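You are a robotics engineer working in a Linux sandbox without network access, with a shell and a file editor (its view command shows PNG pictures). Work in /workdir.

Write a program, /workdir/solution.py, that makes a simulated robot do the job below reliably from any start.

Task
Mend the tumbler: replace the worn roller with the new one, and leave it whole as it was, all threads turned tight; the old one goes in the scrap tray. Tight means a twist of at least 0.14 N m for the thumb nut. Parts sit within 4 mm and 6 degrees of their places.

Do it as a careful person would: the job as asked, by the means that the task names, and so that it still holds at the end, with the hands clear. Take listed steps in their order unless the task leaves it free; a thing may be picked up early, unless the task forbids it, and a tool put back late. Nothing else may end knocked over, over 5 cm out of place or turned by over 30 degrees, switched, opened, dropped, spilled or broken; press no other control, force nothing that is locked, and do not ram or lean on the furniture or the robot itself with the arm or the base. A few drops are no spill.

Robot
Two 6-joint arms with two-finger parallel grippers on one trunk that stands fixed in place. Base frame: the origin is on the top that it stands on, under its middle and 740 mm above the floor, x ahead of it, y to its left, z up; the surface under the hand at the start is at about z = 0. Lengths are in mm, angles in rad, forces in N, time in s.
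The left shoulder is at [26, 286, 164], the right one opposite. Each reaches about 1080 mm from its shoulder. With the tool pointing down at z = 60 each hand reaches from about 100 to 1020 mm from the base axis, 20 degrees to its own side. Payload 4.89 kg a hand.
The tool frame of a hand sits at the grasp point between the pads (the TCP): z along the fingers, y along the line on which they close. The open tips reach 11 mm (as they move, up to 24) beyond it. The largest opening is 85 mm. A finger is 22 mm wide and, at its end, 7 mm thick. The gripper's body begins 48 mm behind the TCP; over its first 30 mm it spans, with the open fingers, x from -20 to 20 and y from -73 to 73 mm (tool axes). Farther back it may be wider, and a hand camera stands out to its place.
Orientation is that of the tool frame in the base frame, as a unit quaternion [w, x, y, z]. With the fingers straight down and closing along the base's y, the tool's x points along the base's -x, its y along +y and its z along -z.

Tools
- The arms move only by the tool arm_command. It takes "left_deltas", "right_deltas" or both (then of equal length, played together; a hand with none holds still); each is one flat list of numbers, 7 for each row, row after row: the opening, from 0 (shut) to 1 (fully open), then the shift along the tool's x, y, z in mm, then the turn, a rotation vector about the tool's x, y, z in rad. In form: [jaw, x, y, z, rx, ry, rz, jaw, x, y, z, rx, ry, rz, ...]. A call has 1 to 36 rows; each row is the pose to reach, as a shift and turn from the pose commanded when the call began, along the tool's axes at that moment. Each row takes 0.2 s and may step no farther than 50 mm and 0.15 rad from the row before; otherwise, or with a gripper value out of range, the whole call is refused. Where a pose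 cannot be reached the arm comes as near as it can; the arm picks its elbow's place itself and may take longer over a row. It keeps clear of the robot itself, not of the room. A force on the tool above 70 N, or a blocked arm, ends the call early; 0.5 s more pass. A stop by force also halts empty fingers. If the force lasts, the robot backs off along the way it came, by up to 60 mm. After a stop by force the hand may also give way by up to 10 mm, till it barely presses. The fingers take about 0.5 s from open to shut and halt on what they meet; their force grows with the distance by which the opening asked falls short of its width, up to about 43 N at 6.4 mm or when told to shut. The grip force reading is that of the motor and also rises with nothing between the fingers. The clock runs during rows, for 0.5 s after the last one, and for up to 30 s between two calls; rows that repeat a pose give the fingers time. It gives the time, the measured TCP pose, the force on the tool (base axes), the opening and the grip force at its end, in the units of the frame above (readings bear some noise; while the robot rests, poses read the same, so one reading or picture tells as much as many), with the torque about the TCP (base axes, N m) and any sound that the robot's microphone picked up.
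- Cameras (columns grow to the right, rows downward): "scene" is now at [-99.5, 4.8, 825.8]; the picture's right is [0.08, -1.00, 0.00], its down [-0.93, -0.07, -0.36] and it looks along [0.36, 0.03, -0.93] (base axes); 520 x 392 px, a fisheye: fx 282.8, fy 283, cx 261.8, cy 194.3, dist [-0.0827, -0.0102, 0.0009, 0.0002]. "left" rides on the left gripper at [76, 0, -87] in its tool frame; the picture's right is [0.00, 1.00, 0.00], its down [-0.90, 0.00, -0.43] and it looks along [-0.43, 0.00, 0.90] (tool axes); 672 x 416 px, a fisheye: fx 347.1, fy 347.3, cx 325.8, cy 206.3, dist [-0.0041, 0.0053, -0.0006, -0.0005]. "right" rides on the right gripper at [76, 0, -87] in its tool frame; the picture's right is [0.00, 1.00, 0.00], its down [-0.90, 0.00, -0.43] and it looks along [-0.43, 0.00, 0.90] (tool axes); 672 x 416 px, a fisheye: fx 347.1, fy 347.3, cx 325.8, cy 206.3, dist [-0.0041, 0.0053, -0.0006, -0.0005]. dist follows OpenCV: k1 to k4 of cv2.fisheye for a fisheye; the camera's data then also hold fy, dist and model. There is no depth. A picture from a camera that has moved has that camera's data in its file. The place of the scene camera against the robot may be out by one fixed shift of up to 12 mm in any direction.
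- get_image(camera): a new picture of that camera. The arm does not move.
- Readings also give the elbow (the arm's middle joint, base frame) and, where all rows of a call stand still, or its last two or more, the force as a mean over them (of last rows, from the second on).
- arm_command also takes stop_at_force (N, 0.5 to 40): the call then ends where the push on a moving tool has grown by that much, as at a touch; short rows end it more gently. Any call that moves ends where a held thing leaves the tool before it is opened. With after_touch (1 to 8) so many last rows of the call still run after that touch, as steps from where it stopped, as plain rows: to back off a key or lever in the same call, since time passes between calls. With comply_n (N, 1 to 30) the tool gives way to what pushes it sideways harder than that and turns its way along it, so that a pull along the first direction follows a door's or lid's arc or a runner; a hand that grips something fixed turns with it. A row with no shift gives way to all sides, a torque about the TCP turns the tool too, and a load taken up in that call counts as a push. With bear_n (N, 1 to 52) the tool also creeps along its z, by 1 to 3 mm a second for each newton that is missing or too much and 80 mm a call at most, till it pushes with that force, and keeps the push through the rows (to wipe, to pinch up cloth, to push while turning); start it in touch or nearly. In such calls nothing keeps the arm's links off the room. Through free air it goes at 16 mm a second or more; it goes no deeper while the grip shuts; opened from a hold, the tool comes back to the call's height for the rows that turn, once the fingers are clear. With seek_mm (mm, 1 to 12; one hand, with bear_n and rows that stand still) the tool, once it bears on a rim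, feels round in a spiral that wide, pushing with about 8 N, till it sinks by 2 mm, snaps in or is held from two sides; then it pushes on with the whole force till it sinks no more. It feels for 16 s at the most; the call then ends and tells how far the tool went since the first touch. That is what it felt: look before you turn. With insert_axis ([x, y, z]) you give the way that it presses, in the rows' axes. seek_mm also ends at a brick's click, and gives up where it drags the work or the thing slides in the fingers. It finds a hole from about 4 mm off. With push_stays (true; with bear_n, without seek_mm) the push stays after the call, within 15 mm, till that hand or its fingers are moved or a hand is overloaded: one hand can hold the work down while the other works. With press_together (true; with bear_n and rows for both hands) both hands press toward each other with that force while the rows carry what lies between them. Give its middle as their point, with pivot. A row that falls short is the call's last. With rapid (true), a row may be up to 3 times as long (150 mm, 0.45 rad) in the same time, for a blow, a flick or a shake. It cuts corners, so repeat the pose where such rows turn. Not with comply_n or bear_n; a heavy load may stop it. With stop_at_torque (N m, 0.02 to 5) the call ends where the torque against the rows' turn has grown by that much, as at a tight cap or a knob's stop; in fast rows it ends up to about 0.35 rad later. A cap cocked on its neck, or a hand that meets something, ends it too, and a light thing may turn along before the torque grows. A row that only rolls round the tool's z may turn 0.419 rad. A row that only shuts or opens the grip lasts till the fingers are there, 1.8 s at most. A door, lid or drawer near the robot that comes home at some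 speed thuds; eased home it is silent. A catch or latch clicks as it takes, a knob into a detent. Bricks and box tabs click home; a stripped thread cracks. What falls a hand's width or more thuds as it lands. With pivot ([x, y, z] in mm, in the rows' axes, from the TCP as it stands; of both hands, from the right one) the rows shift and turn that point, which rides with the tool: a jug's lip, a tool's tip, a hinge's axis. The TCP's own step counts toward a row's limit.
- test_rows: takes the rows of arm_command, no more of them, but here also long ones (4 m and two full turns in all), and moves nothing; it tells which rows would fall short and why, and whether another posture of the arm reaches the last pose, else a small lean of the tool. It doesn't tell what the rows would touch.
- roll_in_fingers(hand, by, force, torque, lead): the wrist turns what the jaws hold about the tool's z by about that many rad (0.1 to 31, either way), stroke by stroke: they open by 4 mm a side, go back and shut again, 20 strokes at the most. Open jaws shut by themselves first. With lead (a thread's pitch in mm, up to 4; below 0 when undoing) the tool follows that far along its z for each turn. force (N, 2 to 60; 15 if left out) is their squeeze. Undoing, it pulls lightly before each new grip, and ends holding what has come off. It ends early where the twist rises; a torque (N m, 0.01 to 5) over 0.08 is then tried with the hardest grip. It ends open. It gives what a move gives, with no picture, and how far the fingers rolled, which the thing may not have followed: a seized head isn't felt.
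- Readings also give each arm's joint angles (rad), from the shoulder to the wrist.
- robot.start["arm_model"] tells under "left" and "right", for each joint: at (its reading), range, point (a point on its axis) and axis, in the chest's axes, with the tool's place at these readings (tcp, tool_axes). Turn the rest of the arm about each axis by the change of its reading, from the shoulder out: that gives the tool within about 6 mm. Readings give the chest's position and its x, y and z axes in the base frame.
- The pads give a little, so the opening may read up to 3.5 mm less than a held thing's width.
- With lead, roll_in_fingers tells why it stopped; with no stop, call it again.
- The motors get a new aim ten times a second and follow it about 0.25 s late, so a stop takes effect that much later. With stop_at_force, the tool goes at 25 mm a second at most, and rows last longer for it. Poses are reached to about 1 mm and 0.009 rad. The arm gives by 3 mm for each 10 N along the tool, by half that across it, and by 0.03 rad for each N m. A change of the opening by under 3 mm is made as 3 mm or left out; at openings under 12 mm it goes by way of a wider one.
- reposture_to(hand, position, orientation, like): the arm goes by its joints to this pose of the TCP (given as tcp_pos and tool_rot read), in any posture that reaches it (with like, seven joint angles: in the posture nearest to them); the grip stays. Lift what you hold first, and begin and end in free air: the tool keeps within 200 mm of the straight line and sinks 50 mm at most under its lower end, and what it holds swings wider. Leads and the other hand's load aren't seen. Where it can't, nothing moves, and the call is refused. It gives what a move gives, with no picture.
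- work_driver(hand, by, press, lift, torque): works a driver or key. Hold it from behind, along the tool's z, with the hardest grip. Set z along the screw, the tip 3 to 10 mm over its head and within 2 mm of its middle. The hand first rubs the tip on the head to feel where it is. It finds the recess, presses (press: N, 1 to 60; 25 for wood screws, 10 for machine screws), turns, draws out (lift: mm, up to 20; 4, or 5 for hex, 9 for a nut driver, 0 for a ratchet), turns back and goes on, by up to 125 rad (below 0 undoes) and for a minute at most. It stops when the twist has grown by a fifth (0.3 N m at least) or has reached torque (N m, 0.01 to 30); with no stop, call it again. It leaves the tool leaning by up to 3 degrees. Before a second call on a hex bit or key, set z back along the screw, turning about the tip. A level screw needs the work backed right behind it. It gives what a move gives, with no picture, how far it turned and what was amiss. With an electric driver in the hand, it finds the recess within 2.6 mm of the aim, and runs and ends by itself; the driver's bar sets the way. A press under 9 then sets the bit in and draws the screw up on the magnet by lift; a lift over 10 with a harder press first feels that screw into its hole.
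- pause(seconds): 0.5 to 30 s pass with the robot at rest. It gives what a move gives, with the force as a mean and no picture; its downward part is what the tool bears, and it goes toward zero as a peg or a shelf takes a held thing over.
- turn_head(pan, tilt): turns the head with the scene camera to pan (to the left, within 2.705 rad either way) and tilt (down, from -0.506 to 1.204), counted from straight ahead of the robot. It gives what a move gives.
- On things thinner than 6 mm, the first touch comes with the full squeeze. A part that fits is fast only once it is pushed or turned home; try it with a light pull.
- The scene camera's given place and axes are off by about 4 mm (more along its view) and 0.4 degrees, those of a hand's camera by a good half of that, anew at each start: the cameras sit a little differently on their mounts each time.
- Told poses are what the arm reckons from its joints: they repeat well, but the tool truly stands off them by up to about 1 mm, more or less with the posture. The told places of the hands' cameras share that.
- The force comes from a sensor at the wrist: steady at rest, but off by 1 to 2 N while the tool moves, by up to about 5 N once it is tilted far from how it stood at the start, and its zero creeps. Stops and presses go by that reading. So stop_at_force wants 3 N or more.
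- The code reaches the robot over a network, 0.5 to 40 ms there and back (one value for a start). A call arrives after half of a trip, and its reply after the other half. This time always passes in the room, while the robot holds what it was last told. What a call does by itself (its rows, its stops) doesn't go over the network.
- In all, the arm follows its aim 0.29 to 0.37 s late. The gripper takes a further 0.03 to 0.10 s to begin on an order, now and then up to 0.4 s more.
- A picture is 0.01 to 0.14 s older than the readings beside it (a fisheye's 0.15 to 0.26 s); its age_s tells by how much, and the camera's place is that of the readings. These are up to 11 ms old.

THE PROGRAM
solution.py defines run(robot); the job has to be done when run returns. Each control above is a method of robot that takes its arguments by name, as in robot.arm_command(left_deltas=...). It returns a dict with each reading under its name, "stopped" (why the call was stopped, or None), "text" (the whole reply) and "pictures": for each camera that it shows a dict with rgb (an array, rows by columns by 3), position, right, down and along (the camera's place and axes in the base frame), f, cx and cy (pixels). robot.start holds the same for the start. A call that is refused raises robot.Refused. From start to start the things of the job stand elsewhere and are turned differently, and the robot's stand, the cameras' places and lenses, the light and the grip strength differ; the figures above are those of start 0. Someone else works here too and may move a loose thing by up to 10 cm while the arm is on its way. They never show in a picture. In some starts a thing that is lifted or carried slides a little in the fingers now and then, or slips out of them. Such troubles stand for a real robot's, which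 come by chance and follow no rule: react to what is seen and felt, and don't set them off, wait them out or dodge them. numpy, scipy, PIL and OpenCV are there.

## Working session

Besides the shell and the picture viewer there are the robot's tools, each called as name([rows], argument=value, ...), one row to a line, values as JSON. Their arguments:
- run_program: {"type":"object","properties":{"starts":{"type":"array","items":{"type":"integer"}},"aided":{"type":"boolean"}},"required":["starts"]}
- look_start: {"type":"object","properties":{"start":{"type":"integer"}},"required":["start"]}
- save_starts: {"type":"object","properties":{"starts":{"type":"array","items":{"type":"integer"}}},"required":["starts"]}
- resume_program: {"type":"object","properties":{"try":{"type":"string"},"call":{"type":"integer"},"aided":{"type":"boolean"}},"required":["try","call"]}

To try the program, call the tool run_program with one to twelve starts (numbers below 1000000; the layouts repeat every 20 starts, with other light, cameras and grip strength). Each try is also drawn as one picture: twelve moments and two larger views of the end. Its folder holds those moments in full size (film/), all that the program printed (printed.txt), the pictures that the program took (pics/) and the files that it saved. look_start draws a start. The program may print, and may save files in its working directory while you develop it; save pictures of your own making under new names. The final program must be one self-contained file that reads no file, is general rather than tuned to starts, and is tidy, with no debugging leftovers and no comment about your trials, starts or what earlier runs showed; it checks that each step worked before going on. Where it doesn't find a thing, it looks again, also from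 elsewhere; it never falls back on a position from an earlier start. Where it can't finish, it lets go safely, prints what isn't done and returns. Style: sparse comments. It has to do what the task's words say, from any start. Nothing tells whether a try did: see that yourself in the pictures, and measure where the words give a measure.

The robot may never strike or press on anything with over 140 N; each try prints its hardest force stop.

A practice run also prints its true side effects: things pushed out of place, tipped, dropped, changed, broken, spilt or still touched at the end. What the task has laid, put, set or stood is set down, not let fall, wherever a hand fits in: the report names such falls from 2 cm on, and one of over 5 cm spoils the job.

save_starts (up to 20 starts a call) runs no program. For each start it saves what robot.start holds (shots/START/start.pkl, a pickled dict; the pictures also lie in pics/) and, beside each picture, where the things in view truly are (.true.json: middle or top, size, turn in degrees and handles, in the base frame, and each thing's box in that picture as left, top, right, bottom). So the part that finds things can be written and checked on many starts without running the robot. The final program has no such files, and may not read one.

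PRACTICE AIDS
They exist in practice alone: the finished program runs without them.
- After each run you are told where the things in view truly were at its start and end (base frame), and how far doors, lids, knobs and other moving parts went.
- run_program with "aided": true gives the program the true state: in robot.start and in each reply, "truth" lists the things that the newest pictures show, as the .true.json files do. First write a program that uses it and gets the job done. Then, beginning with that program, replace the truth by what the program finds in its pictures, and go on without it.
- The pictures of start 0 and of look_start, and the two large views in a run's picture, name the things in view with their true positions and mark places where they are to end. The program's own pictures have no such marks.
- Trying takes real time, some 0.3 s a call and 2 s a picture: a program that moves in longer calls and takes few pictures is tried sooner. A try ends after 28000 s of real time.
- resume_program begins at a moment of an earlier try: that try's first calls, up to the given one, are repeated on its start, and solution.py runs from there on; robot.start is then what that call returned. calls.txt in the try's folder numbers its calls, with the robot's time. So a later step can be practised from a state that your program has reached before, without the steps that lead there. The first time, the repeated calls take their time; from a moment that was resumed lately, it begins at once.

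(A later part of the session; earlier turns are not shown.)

```bash
cd /workdir/dev; wc -l vis.py job.py dbg.py; cat mk.sh; cat job.py
```

```text
  447 vis.py
  713 job.py
   87 dbg.py
 1247 total
cd /workdir/dev; if [ "$1" = final ]; then cat vis.py job.py > ../solution.py; else (cat vis.py job.py; echo; echo "$1"; cat dbg.py) > ../solution.py; fi; python -c "import sys; sys.path.insert(0,'..'); import solution" && wc -l ../solution.py; awk 'length>120{print FILENAME": "FNR" long"}' vis.py job.py


# ---------------------------------------------------------------- arms

class Setback(Exception):
    """A step went wrong, but may be tried again."""


class GiveUp(Exception):
    pass


RISE = np.eye(6)[2]
GAPE = 11
TIP_FROM, TIP_TO = -0.5, 0.8
Grasp = namedtuple('Grasp', 'shift turn roll pitch width tips')


def stance(p, yaw, roll=0.0, pitch=0.0):
    """A hand pose with the fingers down; at yaw 0 the camera is on the robot's side, and pitch lifts it."""
    return np.array([*p, yaw, roll, pitch], float)


def tool_pose(hand):
    return pose(hand[:3], rot(hand[3] * UP) @ rot(hand[4] * X) @ rot((np.pi + hand[5]) * Y))


def raised(hand, height):
    """The pose drawn back along the fingers to at least a height."""
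    axis = tool_pose(hand)[:3, 2]
    return hand + stance(axis / axis[2] * max(0, height - hand[2]), 0)


def opening(grasp):
    return min(grasp.width + GAPE, 85)


def alike(a, b):
    a, b = tool_pose(a), tool_pose(b)
    return np.linalg.norm((a - b)[:2, 3]) < 10 and abs(a[:, 1] @ b[:, 1]) > 0.92 and a[:, 2] @ b[:, 2] > 0.98


class Arm:
    NEAREST = 252  # of a low wrist to the arm's base
    WRIST = 270  # behind the TCP

    def __init__(self, robot, name):
        self.robot, self.name, self.side = robot, name, 1 if name == 'left' else -1
        self.base = np.array([60, 420 * self.side, 0])
        self.home = stance([420, 400 * self.side, 330], 0)
        self.mount = self.load = self.grasp = None
        self.read(robot.start)
        self.jaw, self.aim = min(self.gap, 85), self.measured()

    def read(self, reply):
        w, x, y, z = reply[self.name + '_tool_rot']
        self.T = pose(reply[self.name + '_tcp_pos'], Rotation.from_quat([x, y, z, w]).as_matrix())
        self.gap, self.clock = reply[self.name + '_finger_gap'], reply['t']
        return reply

    def heading(self, p):
        """The yaw at which the wrist is in the middle of its range."""
        d = p[:2] - self.base[:2]
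        return bearing(d) + self.side * np.arcsin(min(1, 134 / np.hypot(*d)))

    def stance(self, p, yaw, roll=0.0, pitch=0.0):
        middle = self.heading(p)
        return stance(p, middle + wrap(yaw - middle), roll, pitch)

    def measured(self):
        return self.stance(self.T[:3, 3], *Rotation.from_matrix(self.T[:3, :3] @ rot(np.pi * Y)).as_euler('ZXY'))

    def lean(self, p, yaw):
        """The roll and pitch that keep the wrist off the shoulder."""
        out = (p - self.base) * LEVEL
        along, across, _ = unit(out) @ rot(yaw * UP) * max(0, self.NEAREST + 12 - np.linalg.norm(out)) / self.WRIST
        return -np.arcsin(across), np.arcsin(along)

    def strain(self, points, R):
        """How far the wrist comes too near the shoulder, or leans out over the back of the bench."""
        wrist = points - self.WRIST * R[:, 2]
        return (np.maximum(0, self.NEAREST - np.linalg.norm((wrist - self.base) * LEVEL, axis=-1))
                + np.maximum(0, wrist[..., 0] - np.maximum(points[..., 0] + 30, 400)))

    def path(self, targets, step, turn):
        points = [self.aim]
        for target in targets:
            way = target - points[-1]
            n = int(max(np.linalg.norm(way[:3]) / step, np.linalg.norm(way[3:]) / turn)) + 1
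            points += list(points[-1] + np.outer(np.arange(1, n + 1) / n, way))
        return points[1:]

    def rows(self, points):
        numbers = []
        for point in points:
            step = np.linalg.inv(self.T) @ tool_pose(point)
            numbers += [self.jaw / 85, *step[:3, 3], *Rotation.from_matrix(step[:3, :3]).as_rotvec()]
        return {self.name + '_deltas': [float(v) for v in numbers]}

    def go(self, *targets, step=30, turn=0.12, **options):
        """Pass through the targets and settle; returns whether a force ended the move."""
        points = self.path(targets, step, turn) + [targets[-1]] * 2
        for k in range(0, len(points), 36):
            reply = self.read(self.robot.arm_command(**self.rows(points[k:k + 36]), **options))
            short = 'out of reach' in reply['text']
            self.aim = self.measured() if reply['stopped'] or short or 'bear_n' in options else points[k:k + 36][-1]
            if self.load and ('left the tool' in str(reply['stopped']) or self.gap < self.grasp.width - 6):
                self.load.attach(None, lost=True)
                self.load = None
                raise Setback('it slipped out of the fingers')
            if short:
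                raise Setback('the arm fell short')
            if reply['stopped']:
                return True
        return False

    def feel(self, target, step=5, force=5):
        return self.go(target, step=step, stop_at_force=force)

    def grip(self, jaw):
        jaw = min(jaw, 85)
        if abs(jaw - self.jaw) > 1:
            self.read(self.robot.arm_command(**{self.name + '_deltas': [float(jaw) / 85] + [0.0] * 6}))
            self.jaw = jaw

    def roll(self, way, **options):
        """Turn a nut along its 1 mm thread until it stops or comes off; returns which."""
        for _ in range(6):
            reply = self.read(self.robot.roll_in_fingers(hand=self.name, by=31 * way, force=40, lead=way, **options))
            self.aim, self.jaw = self.measured(), min(self.gap, 85)
            if reply['stopped']:
                break
        return reply['stopped'] or ''

    def route(self, start, target, height):
        """Up to a height and across, keeping off the shoulder."""
        a, b = raised(start, height), raised(target, height)
        way = (b - a)[:2]
        middle = a + (b - a) * np.clip((self.base[:2] - a[:2]) @ way / (way @ way + 1e-9), 0, 1)
        out = middle[:2] - self.base[:2]
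        if np.linalg.norm(out) > self.NEAREST or min(np.linalg.norm(middle - a), np.linalg.norm(middle - b)) < 20:
            return [a, b]
        middle[:2] = self.base[:2] + unit(out) * (self.NEAREST + 10)
        return [a, middle, b]

    def reaches(self, targets):
        return 'every row is in reach' in self.robot.test_rows(**self.rows(self.path(targets, 400, 1.5)))['text']

    def hang(self):
        """How far the fingers or their load reach below the TCP."""
        return max(25, self.T[2, 3] - hull(self.load.solids())[:, 2].min()) if self.load else 25

    def level(self):
        """The pitch at which the load is upright, where it is nearly so."""
        x, _, z = self.load.local[:3, 2] * -np.sign(self.load.local[2, 2])
        return np.arctan2(x, -z) if z < -0.75 else self.grasp.pitch

    def carrying(self, p, yaw, pitch):
        """The hand pose that brings the load's middle to a point."""
        offset = apply(tool_pose(stance(np.zeros(3), yaw, 0, pitch)), self.load.local[:3, 3])
        return self.stance(p - offset, yaw, 0, pitch)

    def look(self):
        picture = self.robot.get_image(camera=self.name)['pictures'][self.name]
        return View(picture, np.eye(4) if self.mount is None else self.mount, placed(gripper_model(self.gap), self.T))


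# ---------------------------------------------------------------- the job

TWIST = 0.22
THREAD = 6.9
BLOCKED = 100
TIME_LIMIT = 3600


class Job:
    def __init__(self, robot):
        self.robot, self.left, self.right = robot, Arm(robot, 'left'), Arm(robot, 'right')
        self.arms = [self.right, self.left]
        self.tumbler = Thing('tumbler', TUMBLER)
        self.tray, self.scrap = Thing('parts tray', PARTS_TRAY), Thing('scrap tray', SCRAP_TRAY)
        self.barrel = Thing('barrel', BARREL, pose([0, 0, 100.5]), (48, -52))
        self.nuts = [Thing('thumb nut', NUT, pose([x, 0, 97]), spot)
                     for x, spot in ((STUD_X, (35, 52)), (-STUD_X, (72, 28)))]
        self.keepers = [Thing('keeper', KEEPER, pose([x, 0, 83], rot(QUARTER * UP)), spot)
                        for x, spot in ((STUD_X, (-48, 54)), (-STUD_X, (-48, 16)))]
        self.worn = Thing('worn roller', WORN_ROLLER, pose([0, -ROLLER_Y, 70]))
        self.new = Thing('new roller', NEW_ROLLER, self.worn.seat, (0, -10))
        self.fixtures = [self.tumbler, self.tray, self.scrap]
        self.parts = [self.barrel, *self.nuts, *self.keepers, self.worn, self.new]
        for part in self.parts[:-1]:
            part.parent, part.local, part.lost = self.tumbler, part.seat, False
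        self.failed, self.amiss, self.slack_nuts, self.inspected = [], set(), set(), False

    @property
    def things(self):
        return [t for t in self.fixtures + self.parts if not t.lost and not getattr(t.parent, 'lost', False)]

    def standing(self, *but):
        """The solids of all that no hand holds."""
        return [s for t in self.things if t not in but and t.parent not in self.arms for s in t.solids()]

    # Moving about

    def height(self, arm):
        """The TCP's height at which fingers and load pass over everything."""
        return max([103] + [hull([s])[:, 2].max() for s in self.standing()]) + arm.hang() + 14

    def travel(self, arm, target):
        """Go to a pose, or as far over it as it takes to keep clear."""
        if target is not arm.home:
            self.make_room(arm)
        way = arm.route(arm.aim, target, self.height(arm))
        if arm.load and arm.load.kind in (NUT, KEEPER):
            way = next((detour for detour in self.detours(way[0], way[-1]) if arm.reaches(detour)), way)
        if arm.go(*way, step=35 if arm.load else 48, turn=0.3, rapid=True):
            raise Setback('the hand met something on its way')

    def detours(self, a, b):
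        """Ways over the tumbler's end and round it: a small part that fell into it would be hard to get out."""
        if self.tumbler.under(a[:3]) == self.tumbler.under(b[:3]):
            return []
        if self.tumbler.under(b[:3]):
            return [way[::-1] for way in self.detours(b, a)]
        end, ways = 120 * np.sign(apply(np.linalg.inv(self.tumbler.T), a[:3])[0]), []
        for side in (-80, 80):
            stops = [a[:3]]
            for corner in apply(self.tumbler.T, [[end, 0, a[2]], [end, side, a[2]], [-end, side, a[2]]]):
                if any(self.tumbler.under(p, 12) for p in np.linspace(stops[-1], b[:3], 30)):
                    stops.append(corner)
            stops = np.array(stops + [b[:3]])
            gone = np.r_[0, np.linalg.norm(np.diff(stops, axis=0), axis=1).cumsum()]
            way = np.c_[stops, a[3:] + np.outer(gone / gone[-1], (b - a)[3:])]
            ways.append((gone[-1] + abs(stops[:, 0] - 280).max(), list(way)))
        return [way for _, way in sorted(ways, key=first)]

    def make_room(self, busy=None):
        for arm in self.arms:
            if arm is not busy and np.linalg.norm(arm.aim - arm.home) > 1:
                self.travel(arm, arm.home)

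    def reaches(self, arm, *targets):
        if any(abs(target[3] - arm.heading(target)) > 2.9 for target in targets):
            return False
        self.make_room(arm)
        legs = zip([arm.aim, *targets], targets)
        return arm.reaches([hand for a, b in legs for hand in arm.route(a, b, self.height(arm)) + [b]])

    # Finding things

    def floor(self, p):
        """The height of what lies under a point."""
        heights = zip(self.fixtures, (DECK_Z, TRAY_FLOOR, TRAY_FLOOR))
        return next((height for fixture, height in heights if fixture.under(p)), 0)

    def plausible(self, view, thing, T):
        """Whether the view could show a thing here; a small one off the fixtures must have the mat round it."""
        eye, p, angles = view.T[:3, 3], T[:3, 3], np.linspace(0, 2 * np.pi, 30)
        ring = np.c_[np.cos(angles) * (thing.kind.model[0].half[0] + 14), np.sin(angles) * 26, 0 * angles]
        points = np.r_[[p], ring @ rot(bearing(T[:3, 0]) * UP).T + p * LEVEL]
        scene = [s for t in self.things if thing not in (t, t.parent) for s in t.solids()] + view.blockers
        pixels, depths = view.project(points), cast(scene, eye, unit(points - eye)).min(0)
        free = (depths > np.linalg.norm(points - eye, axis=1)) & view.shows(pixels)
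        if not free[0] or self.floor(p) or thing.kind not in (NUT, KEEPER):
            return free[0]
        mat = sample(view.likeness('mat'), pixels[None])[0] > 0.25
        return (mat & free).sum() > max(10, 0.75 * free.sum())

    def candidates(self, view, thing, centre, radius):
        model = thing.kind.model + [s for t in self.parts if t.parent is thing for s in placed(t.kind.model, t.local)]
        yaws, found = np.arange(0, thing.kind.turn, np.pi / 30), []
        areas = [(0 if thing in self.fixtures else 2, centre, radius)]
        if thing in self.parts and not self.tumbler.lost and self.tumbler.under(centre, radius):
            areas += [(level, self.tumbler.p, 105) for level in (DECK_Z, 80)]
        for level, *area in areas:
            for rest, tilt in thing.kind.rests:
                lying = pose((level + rest) * UP, tilt)
                poses = (T @ lying for T in islice(search(view, placed(model, lying), *area, yaws), 12))
                poses = (T for T in poses if thing is self.tumbler or self.tumbler.under(T[:3, 3]) == (level > 2))
                found += islice((T for T in poses if self.plausible(view, thing, T)), 2)
        return found

    def measure(self, view, thing, T):
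        """Fit a loose thing, starting from a guess; returns its support and pose."""
        thing.T, thing.lost = T, False
        if thing in self.fixtures:
            thing.T = pose(thing.p * LEVEL, rot(thing.yaw * UP))
            return fit([view], {thing: slack(8, 8, 0.5, 0.03, 0.03, 5)}, self.things, 8)[0], thing.T
        support, = fit([view], {thing: slack(5, 5, 3, 6, 6, 8)}, self.things, 5)
        for rest, tilt in thing.kind.rests if thing not in (self.new, self.worn) else []:
            R, ray = thing.T[:3, :3], thing.p - view.T[:3, 3]
            lean, drop = R @ tilt.T @ UP, thing.p[2] - rest - self.floor(thing.p)
            if lean[2] > 0.985 and abs(drop) < 4:
                thing.T = pose(thing.p - ray * drop / ray[2], rot(np.cross(lean, UP)) @ R)
                support, = fit([view], {thing: slack(2, 2, 0.1, 0.1, 0.1, 3)}, self.things, 2)
        return support, thing.T

    def sight(self, view, thing, centre=None):
        """Measure a thing where it was last seen or else wherever it has got to; returns the support, if any."""
        if thing.parent is self.tumbler:
            return self.sight(view, self.tumbler) and self.measure_seated(view, thing)
        before, lost = thing.local, thing.lost
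        centre = thing.p if centre is None else centre
        support, T = (0, None) if lost else self.measure(view, thing, before)
        if support < thing.kind.sure:
< truncated lines 312-397 >
...= views[0].mount

    # Taking things

    def grasps(self, arm, part):
        """Ways to grip a part. One that has fallen over is held so that tilting the hand tips it up again."""
        kind = part.kind
        if part.upright:
            turns = np.arange(kind.ways) * 2 * np.pi / kind.ways
            ways = [(shift, turn, 0, False) for shift in kind.shifts for turn in turns if not (shift and part.parent)]
        else:
            ways = [(0, k * QUARTER, 0, kind is NUT and k % 2) for k in range(4)]
            if kind is KEEPER and self.tray.under(part.p):
                ways += [(0, turn, TIP_FROM, True) for turn in (QUARTER, -QUARTER)
                         if rot((part.yaw + turn) * UP) @ X @ part.T[:3, 2] < 0.5]
        body = hull(part.solids()[:1])
        for shift, turn, tilt, tips in ways:
            along, across, _ = rot((part.yaw + turn) * UP).T
            roll, pitch = (0, tilt) if tilt or part.parent else arm.lean(part.p + shift * along, part.yaw + turn)
            yield Grasp(shift, turn, roll, pitch, np.ptp(body @ across), tips)

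    def hand_on(self, arm, part, grasp):
        spot = apply(part.T, grasp.shift * rot(grasp.turn * UP) @ X)
        hand = arm.stance(spot, part.yaw + grasp.turn, grasp.roll, grasp.pitch)
        hand[:3] -= (tip_reach(grasp.width) - (part.kind.bite if part.upright else 5)) * tool_pose(hand)[:3, 2]
        fingers = hull(placed(gripper_model(grasp.width) + gripper_model(opening(grasp)), tool_pose(hand)))
        return raised(hand, hand[2] + self.floor(part.p) + 0.5 - fingers[:, 2].min())

    def options(self, part, *ignored):
        """Costs, arms and grasps, best first; one that has no room or has failed before counts as blocked."""
        solids, options = self.standing(part, *ignored), []
        points = hull(solids)
        for rank, arm in enumerate(self.arms[::-1] if part in (self.new, self.worn) else self.arms):
            for grasp in self.grasps(arm, part):
                hand = self.hand_on(arm, part, grasp)
                tool = tool_pose(hand + 3 * RISE)
                gripper = placed(gripper_model(opening(grasp)), tool)
                room = min(clearance(solids, hull(gripper)), clearance(gripper, points))
                blocks = sum(alike(hand, old) for old in self.failed) + (room < -1)
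                blocks += arm.strain(tool[:3, 3], tool[:3, :3]) > 5
                cost = max(0, 2 - room) + 0.3 * abs(wrap(hand[3])) + 0.05 * abs(grasp.shift)
                cost += 8 * rank + 10 * abs(grasp.roll) + 5 * abs(grasp.pitch) - 7 * grasp.tips
                options.append((cost + BLOCKED * blocks, arm, grasp))
        return sorted(options, key=first)

    def free(self, part, *ignored):
        return self.options(part, *ignored)[0][0] < BLOCKED / 2

    def choose(self, part, onward):
        """The best arm and grasp that reach the part and, if it is to go `onward`, its seat."""
        seat = self.tumbler.T @ part.seat
        for _, arm, grasp in self.options(part):
            stops = [self.hand_on(arm, part, grasp)]
            if onward and part.upright and part.kind is not NUT:
                stops.append(arm.stance(seat[:3, 3] + 15 * UP, bearing(seat[:3, 0]) + grasp.turn, 0, grasp.pitch))
            if self.reaches(arm, *stops):
                return arm, grasp
        raise GiveUp(f'no hand reaches the {part.name}')

    def approach(self, part, onward=False):
        """Lower the open fingers around a part; returns the arm."""
        for _ in range(3):
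            (arm, grasp), planned = self.choose(part, onward), part.T
            self.travel(arm, self.hand_on(arm, part, grasp))
            self.find(arm, part)
            if abs((part.T - planned) * [30, 30, 30, 1]).max() < 10:
                break
        else:
            raise Setback('it does not keep still')
        hand, arm.grasp = self.hand_on(arm, part, grasp), grasp
        arm.grip(opening(grasp))
        self.travel(arm, hand)
        self.failed.append(hand)
        if arm.feel(raised(hand, hand[2] + 5)):
            raise Setback('the fingers met something')
        if part.parent is None:
            seen = part.T
            support, T = self.measure(arm.look(), part, seen)
            if np.linalg.norm((T - seen)[:3, 3]) > 6 or support < 0.5 * part.kind.sure:
                part.T, part.lost = seen, True
                raise Setback('it is not between the fingers')
            hand = self.hand_on(arm, part, grasp)
            arm.go(raised(hand, arm.aim[2]))
        if arm.feel(hand, step=1.5, force=4):
            arm.go(arm.aim + RISE)
        return arm

    def take(self, part, onward=False):
        arm = self.approach(part, onward)
        if part.kind is NUT and part.parent:
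            self.slack_nuts.add(part)
            if 'come off' not in arm.roll(-1):
                raise Setback('it does not come off')
            part.T = pose(apply(arm.T, (tip_reach(arm.gap) - NUT.bite) * UP))
        if part.kind is NUT and part.upright:
            part.T = pose(part.p, rot(arm.aim[3] * UP))
        width = arm.grasp.width
        arm.grip(0 if width < 30 else width - 12)
        if not width - 4.5 < arm.gap < width + 3.5:
            part.lost = part.parent is None
            raise Setback('the fingers did not close on it')
        parent, start = part.parent, arm.aim
        part.attach(arm)
        arm.load = part
        R = part.local[:3, :3]
        across = R[:, abs(R[1]).argmax()]
        part.local = pose(part.local[:3, 3] * [1, 0, 1], rot(np.cross(across * np.sign(across[1]), Y)) @ R)
        if arm.feel(start + (part.kind.entry + 5) * RISE, step=3, force=12):
            arm.feel(start, step=3)
            self.release(arm, parent)
            raise Setback('it is caught')
        self.amiss.discard(part)
        return arm

    # Putting things

    def release(self, arm, parent):
        arm.load.attach(parent)
        arm.load = None
        self.withdraw(arm)

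    def withdraw(self, arm):
        if arm.aim[2] < self.height(arm) - 1:
            arm.grip(max(arm.jaw, opening(arm.grasp)) if arm.grasp else arm.jaw)
            arm.go(raised(arm.aim, self.height(arm)), step=15)

    def free_spot(self, arm, tray):
        """The hand pose that lays the load in a tray, near its own spot and with room for the fingers."""
        part, pitch = arm.load, TIP_TO if arm.grasp.tips else arm.level()
        (x, y, _), axes = tray.kind.model[0].half - 5, rot(tray.yaw * UP)
        solids, options = self.standing(tray), []
        for turn in np.arange(4) * QUARTER:
            tool = tool_pose(arm.carrying(np.zeros(3), turn, pitch))
            body = hull(placed(part.kind.model, tool @ part.local))
            height = TRAY_FLOOR - body[:, 2].min()
            points = np.r_[body, hull(placed(gripper_model(opening(arm.grasp)), tool))] + height * UP
            low = points[points[:, 2] < 2 * tray.kind.model[1].half[2] + 2]
            (x0, y0, _), (x1, y1, _) = low.min(0), low.max(0)
            offsets = grid(np.arange(-x - x0, x - x1, 6), np.arange(-y - y0, y - y1, 4), [0]).reshape(-1, 3)
            spots = offsets @ axes.T + tray.p * LEVEL
            room = clearance(solids, spots[:, None] + points[points[:, 2] < 110][::3] @ axes.T)
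            costs = np.linalg.norm(offsets[:, :2] - part.spot, axis=1) + np.interp(room, [-50, 3, 28], [2000, 120, 0])
            costs += 25 * arm.strain(spots, axes @ tool[:3, :3])
            for hand in self.failed:
                costs += 100 * (np.linalg.norm(spots[:, :2] - hand[:2], axis=1) < 30)
            for k in costs.argsort()[np.arange(0, np.sqrt(len(costs)), 4).astype(int) ** 2]:
                hand = arm.carrying(spots[k] + height * UP, tray.yaw + turn, pitch)
                options.append((costs[k] + 20 * abs(wrap(hand[3])), hand))
        options.sort(key=first)
        if not (part.upright or arm.grasp.tips):
            options.sort(key=lambda option: not self.tippable(part, tool_pose(option[1]) @ part.local))
        for _, hand in options:
            if self.reaches(arm, hand):
                return hand
        raise GiveUp(f'the hand does not reach the {tray.name}')

    def tippable(self, part, T):
        ghost = Thing(part.name, part.kind)
        ghost.T = T
        cost, _, grasp = self.options(ghost)[0]
        return grasp.tips and cost < 0

    def lay(self, arm):
        part = arm.load
        tray = self.scrap if part is self.worn else self.tray
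        hand, planned = self.free_spot(arm, tray), tray.T
        self.travel(arm, hand)
        self.find(arm, tray)
        if abs((tray.T - planned) * [100, 100, 100, 1]).max() > 2:
            hand = self.free_spot(arm, tray)
        self.travel(arm, hand)
        if arm.feel(hand + 10 * RISE) or not arm.feel(hand - 8 * RISE, step=1.2, force=3.5):
            self.failed.append(hand)
            raise Setback('it does not come to rest in the tray')
        self.release(arm, None)
        part.lost = arm.grasp.tips
        self.find(arm, part)

    def seat(self, arm):
        part = arm.load
        rest = pose((part.kind is NUT) * THREAD * UP) @ part.seat

        def hand():
            goal = self.tumbler.T @ rest
            yaw = 0 if part.kind is NUT else arm.measured()[3] + bearing(goal[:3, 0]) - part.yaw
            return arm.carrying(goal[:3, 3], yaw, arm.level())

        for _ in range(4):
            planned = hand()
            self.travel(arm, planned)
            view = arm.look()
            if not self.sight(view, self.tumbler):
                self.find(arm, self.tumbler)
                continue
            if part is not self.barrel:
                self.refine(view, part, slack(1.5, 0.2, 3, 0.3, 4, 0.4), 6)
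            goal = hand()
            if np.linalg.norm(goal[:2] - planned[:2]) > 8:
                continue
            arm.go(raised(goal, arm.aim[2]))
            if arm.feel(goal + (part.kind.entry + 4) * RISE):
                continue
            arm.feel(goal - 3 * RISE, step=1.2, force=4)
            for seek in ({}, {'seek_mm': 3}):
                arm.go(arm.aim, bear_n=8, **seek)
                if arm.aim[2] < goal[2] + (1.5 if part.kind in (NUT, KEEPER) else 5):
                    arm.go(stance(arm.aim[:3], *goal[3:]))
                    self.release(arm, self.tumbler)
                    part.local = rest
                    return
            arm.feel(goal + (part.kind.entry + 5) * RISE, step=3, force=15)
        raise Setback('it does not go home')

    def check_seat(self, arm, part):
        rest = part.local
        self.amiss.add(part)
        for view in self.views(arm, part.p):
            if self.sight(view, part):
                off = np.linalg.inv(rest) @ part.local
                axis = 2 if part.kind is NUT else 0
                if np.linalg.norm(off[:3, 3]) < 2.5 and abs(off[axis, axis]) > np.cos(0.07):
                    self.amiss.discard(part)
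                    return
            part.local = rest
        raise Setback('it does not sit right')

    # The steps

    def locate(self, thing):
        self.find(self.left if thing.p[1] > 0 else self.right, thing)

    def remove(self, part):
        self.lay(part.parent if part.parent in self.arms else self.take(self.hindrance(part) or part))

    def hindrance(self, part):
        """Another loose part that leaves the fingers no room at this one."""
        if part.parent is None and not self.free(part):
            return next((other for other in self.parts if other.parent is None and self.free(part, other)), None)

    def install(self, part):
        if self.hindrance(part):
            return self.remove(part)
        arm = self.take(part, onward=True)
        if not part.upright or abs(arm.grasp.pitch) > 0.35:
            return self.lay(arm)
        self.seat(arm)
        self.check_seat(arm, part)

    def tighten(self, nut):
        arm = self.approach(nut)
        if nut.parent is None:
            return
        self.amiss.add(nut)
        tight = 'rose to the torque' in arm.roll(1, torque=TWIST)
        self.withdraw(arm)
        nut.local = nut.seat
        self.check_seat(arm, nut)
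        if not tight:
            raise Setback('it is not tight')
        self.slack_nuts.discard(nut)

    def inspect(self, part):
        self.locate(self.scrap)
        self.locate(part)
        self.inspected = True

    def steps_left(self):
        """What is still to be done as things stand, in order."""
        seated = [part for part in self.parts if part.parent is self.tumbler]
        strays = [part for part in self.parts if part.parent is None and self.tumbler.under(part.p)]
        steps = [(self.calibrate, arm) for arm in self.arms[::-1] if arm.mount is None]
        steps += [(self.remove, arm.load) for arm in self.arms if arm.load]
        steps += [(self.locate, thing) for thing in self.fixtures + self.parts if thing.lost]
        steps += [(self.remove, part) for part in seated if part in self.amiss]
        steps += [(self.remove, part) for part in strays if not seated or self.free(part)]
        if strays or self.worn in seated:
            steps += [(self.remove, part) for part in seated]
        if not self.scrap.under(self.worn.p):
            steps.append((self.remove, self.worn))
        for part in (self.new, *self.keepers[::-1], *self.nuts[::-1], self.barrel):
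            if part not in seated:
                steps.append((self.install, part))
            if part in self.slack_nuts:
                steps.append((self.tighten, part))
        return steps if self.inspected else steps + [(self.inspect, self.worn)]

    def mend(self):
        self.survey()
        setbacks = 0
        while steps := self.steps_left():
            if setbacks > 20 or max(arm.clock for arm in self.arms) > TIME_LIMIT:
                raise GiveUp('too many tries have failed')
            step, thing = steps[0]
            try:
                for arm in self.arms:
                    if not arm.load:
                        self.withdraw(arm)
                step(thing)
                self.failed = []
            except (Setback, self.robot.Refused) as trouble:
                print(f'{step.__name__} {thing.name}: {trouble}')
                self.robot.pause(seconds=2)
                setbacks += 1

    def clear_away(self):
        """Set down whatever is still held and take the hands back."""
        for arm in self.arms:
            with suppress(Setback, GiveUp, self.robot.Refused):
                if arm.load:
                    arm.feel(arm.aim - (arm.aim[2] - 15) * RISE)
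                    self.release(arm, None)
                self.withdraw(arm)
                self.travel(arm, arm.home)


def run(robot):
    job = Job(robot)
    try:
        job.mend()
        print('The tumbler is mended.')
    except (GiveUp, Setback, robot.Refused) as trouble:
        print(f'Stopped: {trouble}. Not done:', ', '.join(f'{step.__name__} {t.name}' for step, t in job.steps_left()))
    job.clear_away()
```

```bash
cd /workdir/dev; sed -n 305,400p job.py; cat dbg.py
```

```text
        if support < thing.kind.sure:
            guesses = self.candidates(view, thing, centre, 220 if lost else 130)
            if thing.kind.turn > np.pi:
                guesses += [guess @ pose(R=rot(np.pi * UP)) for guess in guesses]
            rivals = [self.measure(view, thing, guess) for guess in guesses]
            rival = max((r for r in rivals if self.plausible(view, thing, r[1])), key=first, default=(0, None))
            if rival[0] > 1.15 * support:
                support, T = rival
        if support < 0.66 * thing.kind.sure:
            thing.local, thing.lost = before, lost
            return 0
        flip = thing.kind.turn == np.pi and T[2, 2] > 0.7 and T[:3, 0] @ before[:3, 0] < 0
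        thing.T = T @ pose(R=rot(flip * np.pi * UP))
        return support

    def measure_seated(self, view, part):
        give = {'barrel': slack(5, 0.5, 1, 0.2, 0.5, 0.5), 'thumb nut': slack(0.3, 0.3, 4, 1, 1, 1),
                'keeper': slack(0.4, 0.4, 2, 0.5, 1, 3)}.get(part.name, slack(2, 0.3, 1, 0.1, 0.5, 0.3))
        return self.refine(view, part, give, 4)

    def refine(self, view, part, give, span):
        before = part.local
        support, = fit([view], {part: give}, self.things, span)
        if support > 0.55 * part.kind.sure:
            return support
        part.local = before
        return 0

    def views(self, arm, spot):
        """Pictures from where the hand is, if it points near a spot, and then from over it with the wrist turned."""
        if np.linalg.norm(apply(np.linalg.inv(arm.T), spot)[:2]) < 60:
            yield arm.look()
        for turn in (0, 2, -2):
            hand = stance(spot * LEVEL + 190 * UP, arm.heading(spot) + turn)
            if self.reaches(arm, hand):
                self.travel(arm, hand)
                yield arm.look()

    def find(self, arm, thing):
        """Look for a thing at its last place and then all over the table, till it is clearly seen."""
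        if not thing.lost and any(self.sight(view, thing) for view in self.views(arm, thing.p)):
            return
        thing.attach(None, lost=True)
        spots, sightings = grid([170, 340], [-300, -100, 100, 300], [0]).reshape(-1, 3), []
        for spot in [thing.p] + sorted(spots, key=lambda p: np.linalg.norm(p - thing.p)):
            for view in self.views(arm, spot):
                sightings.append((self.sight(view, thing, spot), thing.T))
                thing.lost = True
                if sightings[-1][0] > thing.kind.sure:
                    break
            support, T = max(sightings, key=first, default=(0, None))
            if support > 0.85 * thing.kind.sure:
                break
        if not support:
            raise GiveUp(f'the {thing.name} is nowhere to be seen')
        thing.T, thing.lost = T, False

    def survey(self):
        """Take hints from the head's camera where to look for things."""
        for arm in self.arms:
            arm.go(raised(arm.aim, arm.home[2]), arm.home, step=45)
        self.robot.turn_head(pan=0, tilt=1.2)
        shoulders = [s for arm in self.arms for s in placed([post('hand', 150, (-1, 200))], pose(arm.base))]
        view = View(self.robot.get_image(camera='scene')['pictures']['scene'], blockers=shoulders)
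        for thing in self.fixtures + [self.new]:
            thing.local = next(iter(self.candidates(view, thing, thing.p, 380)), thing.local)

    def calibrate(self, arm):
        """Find how the hand's camera really sits, from views of the tumbler with the wrist turned."""
        self.travel(arm, stance(self.tumbler.p + 240 * UP, arm.heading(self.tumbler.p) - 2))
        views = [arm.look()]
        if not self.sight(views[0], self.tumbler):
            self.find(arm, self.tumbler)
            raise Setback('it stood elsewhere')
        spot = self.tumbler.p * LEVEL
        for yaw in arm.heading(spot) + np.array([-2, 0, 2]):
            self.travel(arm, stance(spot + 168 * UP + 15 * rot(yaw * UP) @ X, yaw))
            views.append(arm.look())
        self.tumbler.T = pose(spot, rot(self.tumbler.yaw * UP))
        fit(views, {self.tumbler: slack(10, 10, 0.1, 0.03, 0.03, 5)}, self.things, 9, calibrate=True)
        gives = {self.tumbler: slack(2, 2, 0.1, 0.03, 0.03, 1), self.barrel: slack(5, 0.5, 1, 0.3, 0.3, 0.5),
                 self.worn: slack(2, 0.3, 0.3, 0.05, 0.05, 0.2),
                 **{keeper: slack(0.5, 0.5, 0.3, 0.1, 0.1, 2) for keeper in self.keepers}}
        if fit(views, gives, self.things, 3, calibrate=True)[0] < 0.42:
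            self.tumbler.lost = True
            raise Setback('the views do not agree')
        arm.mount = views[0].mount

    # Taking things

    def grasps(self, arm, part):
        """Ways to grip a part. One that has fallen over is held so that tilting the hand tips it up again."""
        kind = part.kind
        if part.upright:
            turns = np.arange(kind.ways) * 2 * np.pi / kind.ways
            ways = [(shift, turn, 0, False) for shift in kind.shifts for turn in turns if not (shift and part.parent)]


# ======== development hooks
import sys, pickle, time, traceback, random
np.set_printoptions(suppress=True, linewidth=250, precision=1)
LOG, CUR, STATE = [], {}, {}
DROP = globals().get('DROP_RATE', 0)
def _hook(cls, name, before=None, after=None):
    f = getattr(cls, name)
    def g(self, *a, **k):
        if before: before(self, *a, **k)
        r = f(self, *a, **k)
        if after: after(r, self, *a, **k)
        return r
    g.__name__ = name
    setattr(cls, name, g)
_TN = {'tumbler': 'rock tumbler base', 'barrel': 'tumbler barrel', 'keeper': 'bearing keeper', 'parts tray': 'steel parts tray'}
def _err(t):
    c = [x for x in CUR.get('truth') or [] if x['name'] == _TN.get(t.name, t.name) and 'centre' in x]
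    if not c: return ''
    p = apply(t.T, [5, 0, 51] if t.name == 'tumbler' else [5, 0, 0] if 'roller' in t.name else [0, 0, 7] if t.name == 'parts tray' else [0, 0, 14] if 'tray' in t.name else [0, 0, 0])
    x = min(c, key=lambda x: np.linalg.norm(x['centre'] - p))
    dy = np.degrees(wrap(t.yaw - np.radians(x['yaw'] + 90 * (t.name in ('keeper', 'parts tray'))), t.kind.turn))
    return 'err %s %.0f tilt %.0f/%s' % (p - x['centre'], 0 if t.kind is NUT else dy, np.degrees(np.arccos(np.clip(t.T[2, 2], -1, 1))), x.get('tilt'))
def _read(r, self, reply):
    CUR['t'] = reply['t']
    lines = [l[:150] for l in reply['text'].split('\n') if l and not l.startswith(('left_', 'right_', 'chest', 'head', 't:', 'stopped', 'truth', 'Picture', 'picture')) and 'joints allow' not in l]
    if reply.get('stopped') or (lines and not reply.get('pictures')):
        print('   %.0f %s %s f %s gap %.1f | %s %s' % (reply['t'], self.name[0], self.T[:3, 3], np.array(reply[self.name + '_ft_force']), self.gap, (reply['stopped'] or '')[:60].replace('stopped in ', '').replace('the force on the tool changed by as much as', 'F').replace(' hand)', ')'), lines or ''))
_hook(Arm, 'read', after=_read)
def _look(view, self):
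    r = CUR['img']; CUR['truth'] = r.get('truth'); job = STATE['job']
    LOG.append(dict(r['pictures'][self.name], rgb=cv2.imencode('.webp', r['pictures'][self.name]['rgb'], [cv2.IMWRITE_WEBP_QUALITY, 97])[1], hand=self.name, p=self.T[:3, 3], R=self.T[:3, :3], gap=self.gap, truth=r.get('truth'), mount=view.mount, tag=CUR.get('tag'), t=CUR['t'],
                    world=[(t.local, getattr(t.parent, 'name', None), t.lost) for t in job.fixtures + job.parts]))
_hook(Arm, 'look', after=_look)
_fit = fit
def fit(views, slacks, *a, **k):
    r = _fit(views, slacks, *a, **k); CUR.setdefault('q', []).append(round(float(r[0]), 2)); return r
def _q():
    q = CUR.pop('q', []); return q if len(q) < 6 else q[:2] + ['..', len(q), max(q)]
def _sight(r, self, view, thing, *a, **k):
    print('  %.0f #%d sight %s %s q %s %s %s' % (CUR['t'], len(LOG) - 1, thing.name, bool(r), _q(), thing.local[:3, 3], _err(thing)))
_hook(Job, 'sight', after=_sight)
_hook(Job, 'refine', after=lambda r, s, v, t, *a: t.parent in s.arms and print('  hold', t.name, _q(), t.local[:3, 3], 'pitch %.1f' % np.degrees(t.parent.level()), _err(t)))
_hook(Job, 'approach', after=lambda a, s, t, *o: print('  #%d around' % (len(LOG) - 1), t.name, a.name, _q(), 'yaw %.2f' % a.aim[3], np.array(a.grasp), _err(t)))
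_hook(Job, 'hindrance', after=lambda r, s, t: r and print('  hindrance', r.name))
_hook(Job, 'take', after=lambda a, s, t, **o: print('  took', t.local[:3, 3], 'gap', a.gap))
_hook(Job, 'calibrate', after=lambda r, s, a: print('calibrated', a.name, _q(), a.mount[:3, 3], _err(s.tumbler)))
def _next(r, s):
    if r: CUR['tag'] = r[0][0].__name__ + ' ' + r[0][1].name; print('%.0f == %s' % (CUR['t'], CUR['tag']))
_hook(Job, 'steps_left', after=_next)
_hook(Job, 'release', before=lambda s, a, parent: print('  release at', (np.linalg.inv(parent.T) @ a.load.T)[:3, 3] if parent else a.load.p))
def _go(self, *targets, **o):
    if o.get('stop_at_force') == 4 and self.load: CUR['goal'] = targets[-1] + 3 * RISE
    if o.get('rapid') and self.load and np.linalg.norm(targets[-1][:2] - self.aim[:2]) > 40 and not self.grasp.tips and self.load.upright and DROPS.get(CUR['tag'], 0) > 0 and CUR.get('skip') is not self.load and RNG.random() < DROP:
        DROPS[CUR['tag']] -= 1
        pts = self.path(targets, 35, 0.3)[:30]; k = RNG.randrange(len(pts)); pts = pts[:k + 3]
        rows = self.rows(pts); v = rows[self.name + '_deltas']
        for i in range(k, len(pts)): v[7 * i] = min(1, (self.grasp.width + 12) / 85)
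        print('INJECTED drop', self.load.name, pts[k]); CUR['drops'] = CUR.get('drops', 0) + 1
        self.read(self.robot.arm_command(**rows, rapid=True)); self.aim = self.measured(); self.jaw = self.grasp.width + 12
        self.load.attach(None, lost=True); self.load = None
        raise Setback('injected drop')
def _went(r, self, *targets, **o):
    if 'goal' in CUR and self.load and 'bear_n' in o: print('  bear', 'seek' if 'seek_mm' in o else '', (self.measured() - CUR['goal']) * [1, 1, 1, 57, 57, 57])
_hook(Arm, 'go', before=_go, after=_went)
DROPS = globals().get('DROPS', {})
_init, _run = Job.__init__, run
def _job(self, robot): STATE['job'] = self; _init(self, robot)
Job.__init__ = _job
def run(robot):
    global RNG
    RNG = random.Random(str(robot.start['left_tcp_pos']) + str(robot.start['pictures']['scene']['rgb'].sum()) + globals().get('SEED', ''))
    if 'PLAN' in globals(): DROPS.update(PLAN(RNG))
    out = sys.stdout; sys.stdout = open('out.txt', 'w', buffering=1)
    class Spy:
        def __getattr__(self, n): return getattr(robot, n)
        def get_image(self, **k):
            CUR['img'] = r = robot.get_image(**k); return r
    try:
        CUR['t'] = 0; _run(Spy())
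    except Exception:
        traceback.print_exc(file=sys.stdout); print('CRASH', file=out)
    finally:
        pickle.dump(LOG, open('log.pkl', 'wb'))
        sys.stdout = out
        print(*[l[:70] for l in open('out.txt').read().split('\n') if l.startswith(('Stopped', 'The tumbler', 'remove', 'install', 'tighten', 'locate', 'calibrate '))][-6:], sep='; ')
```

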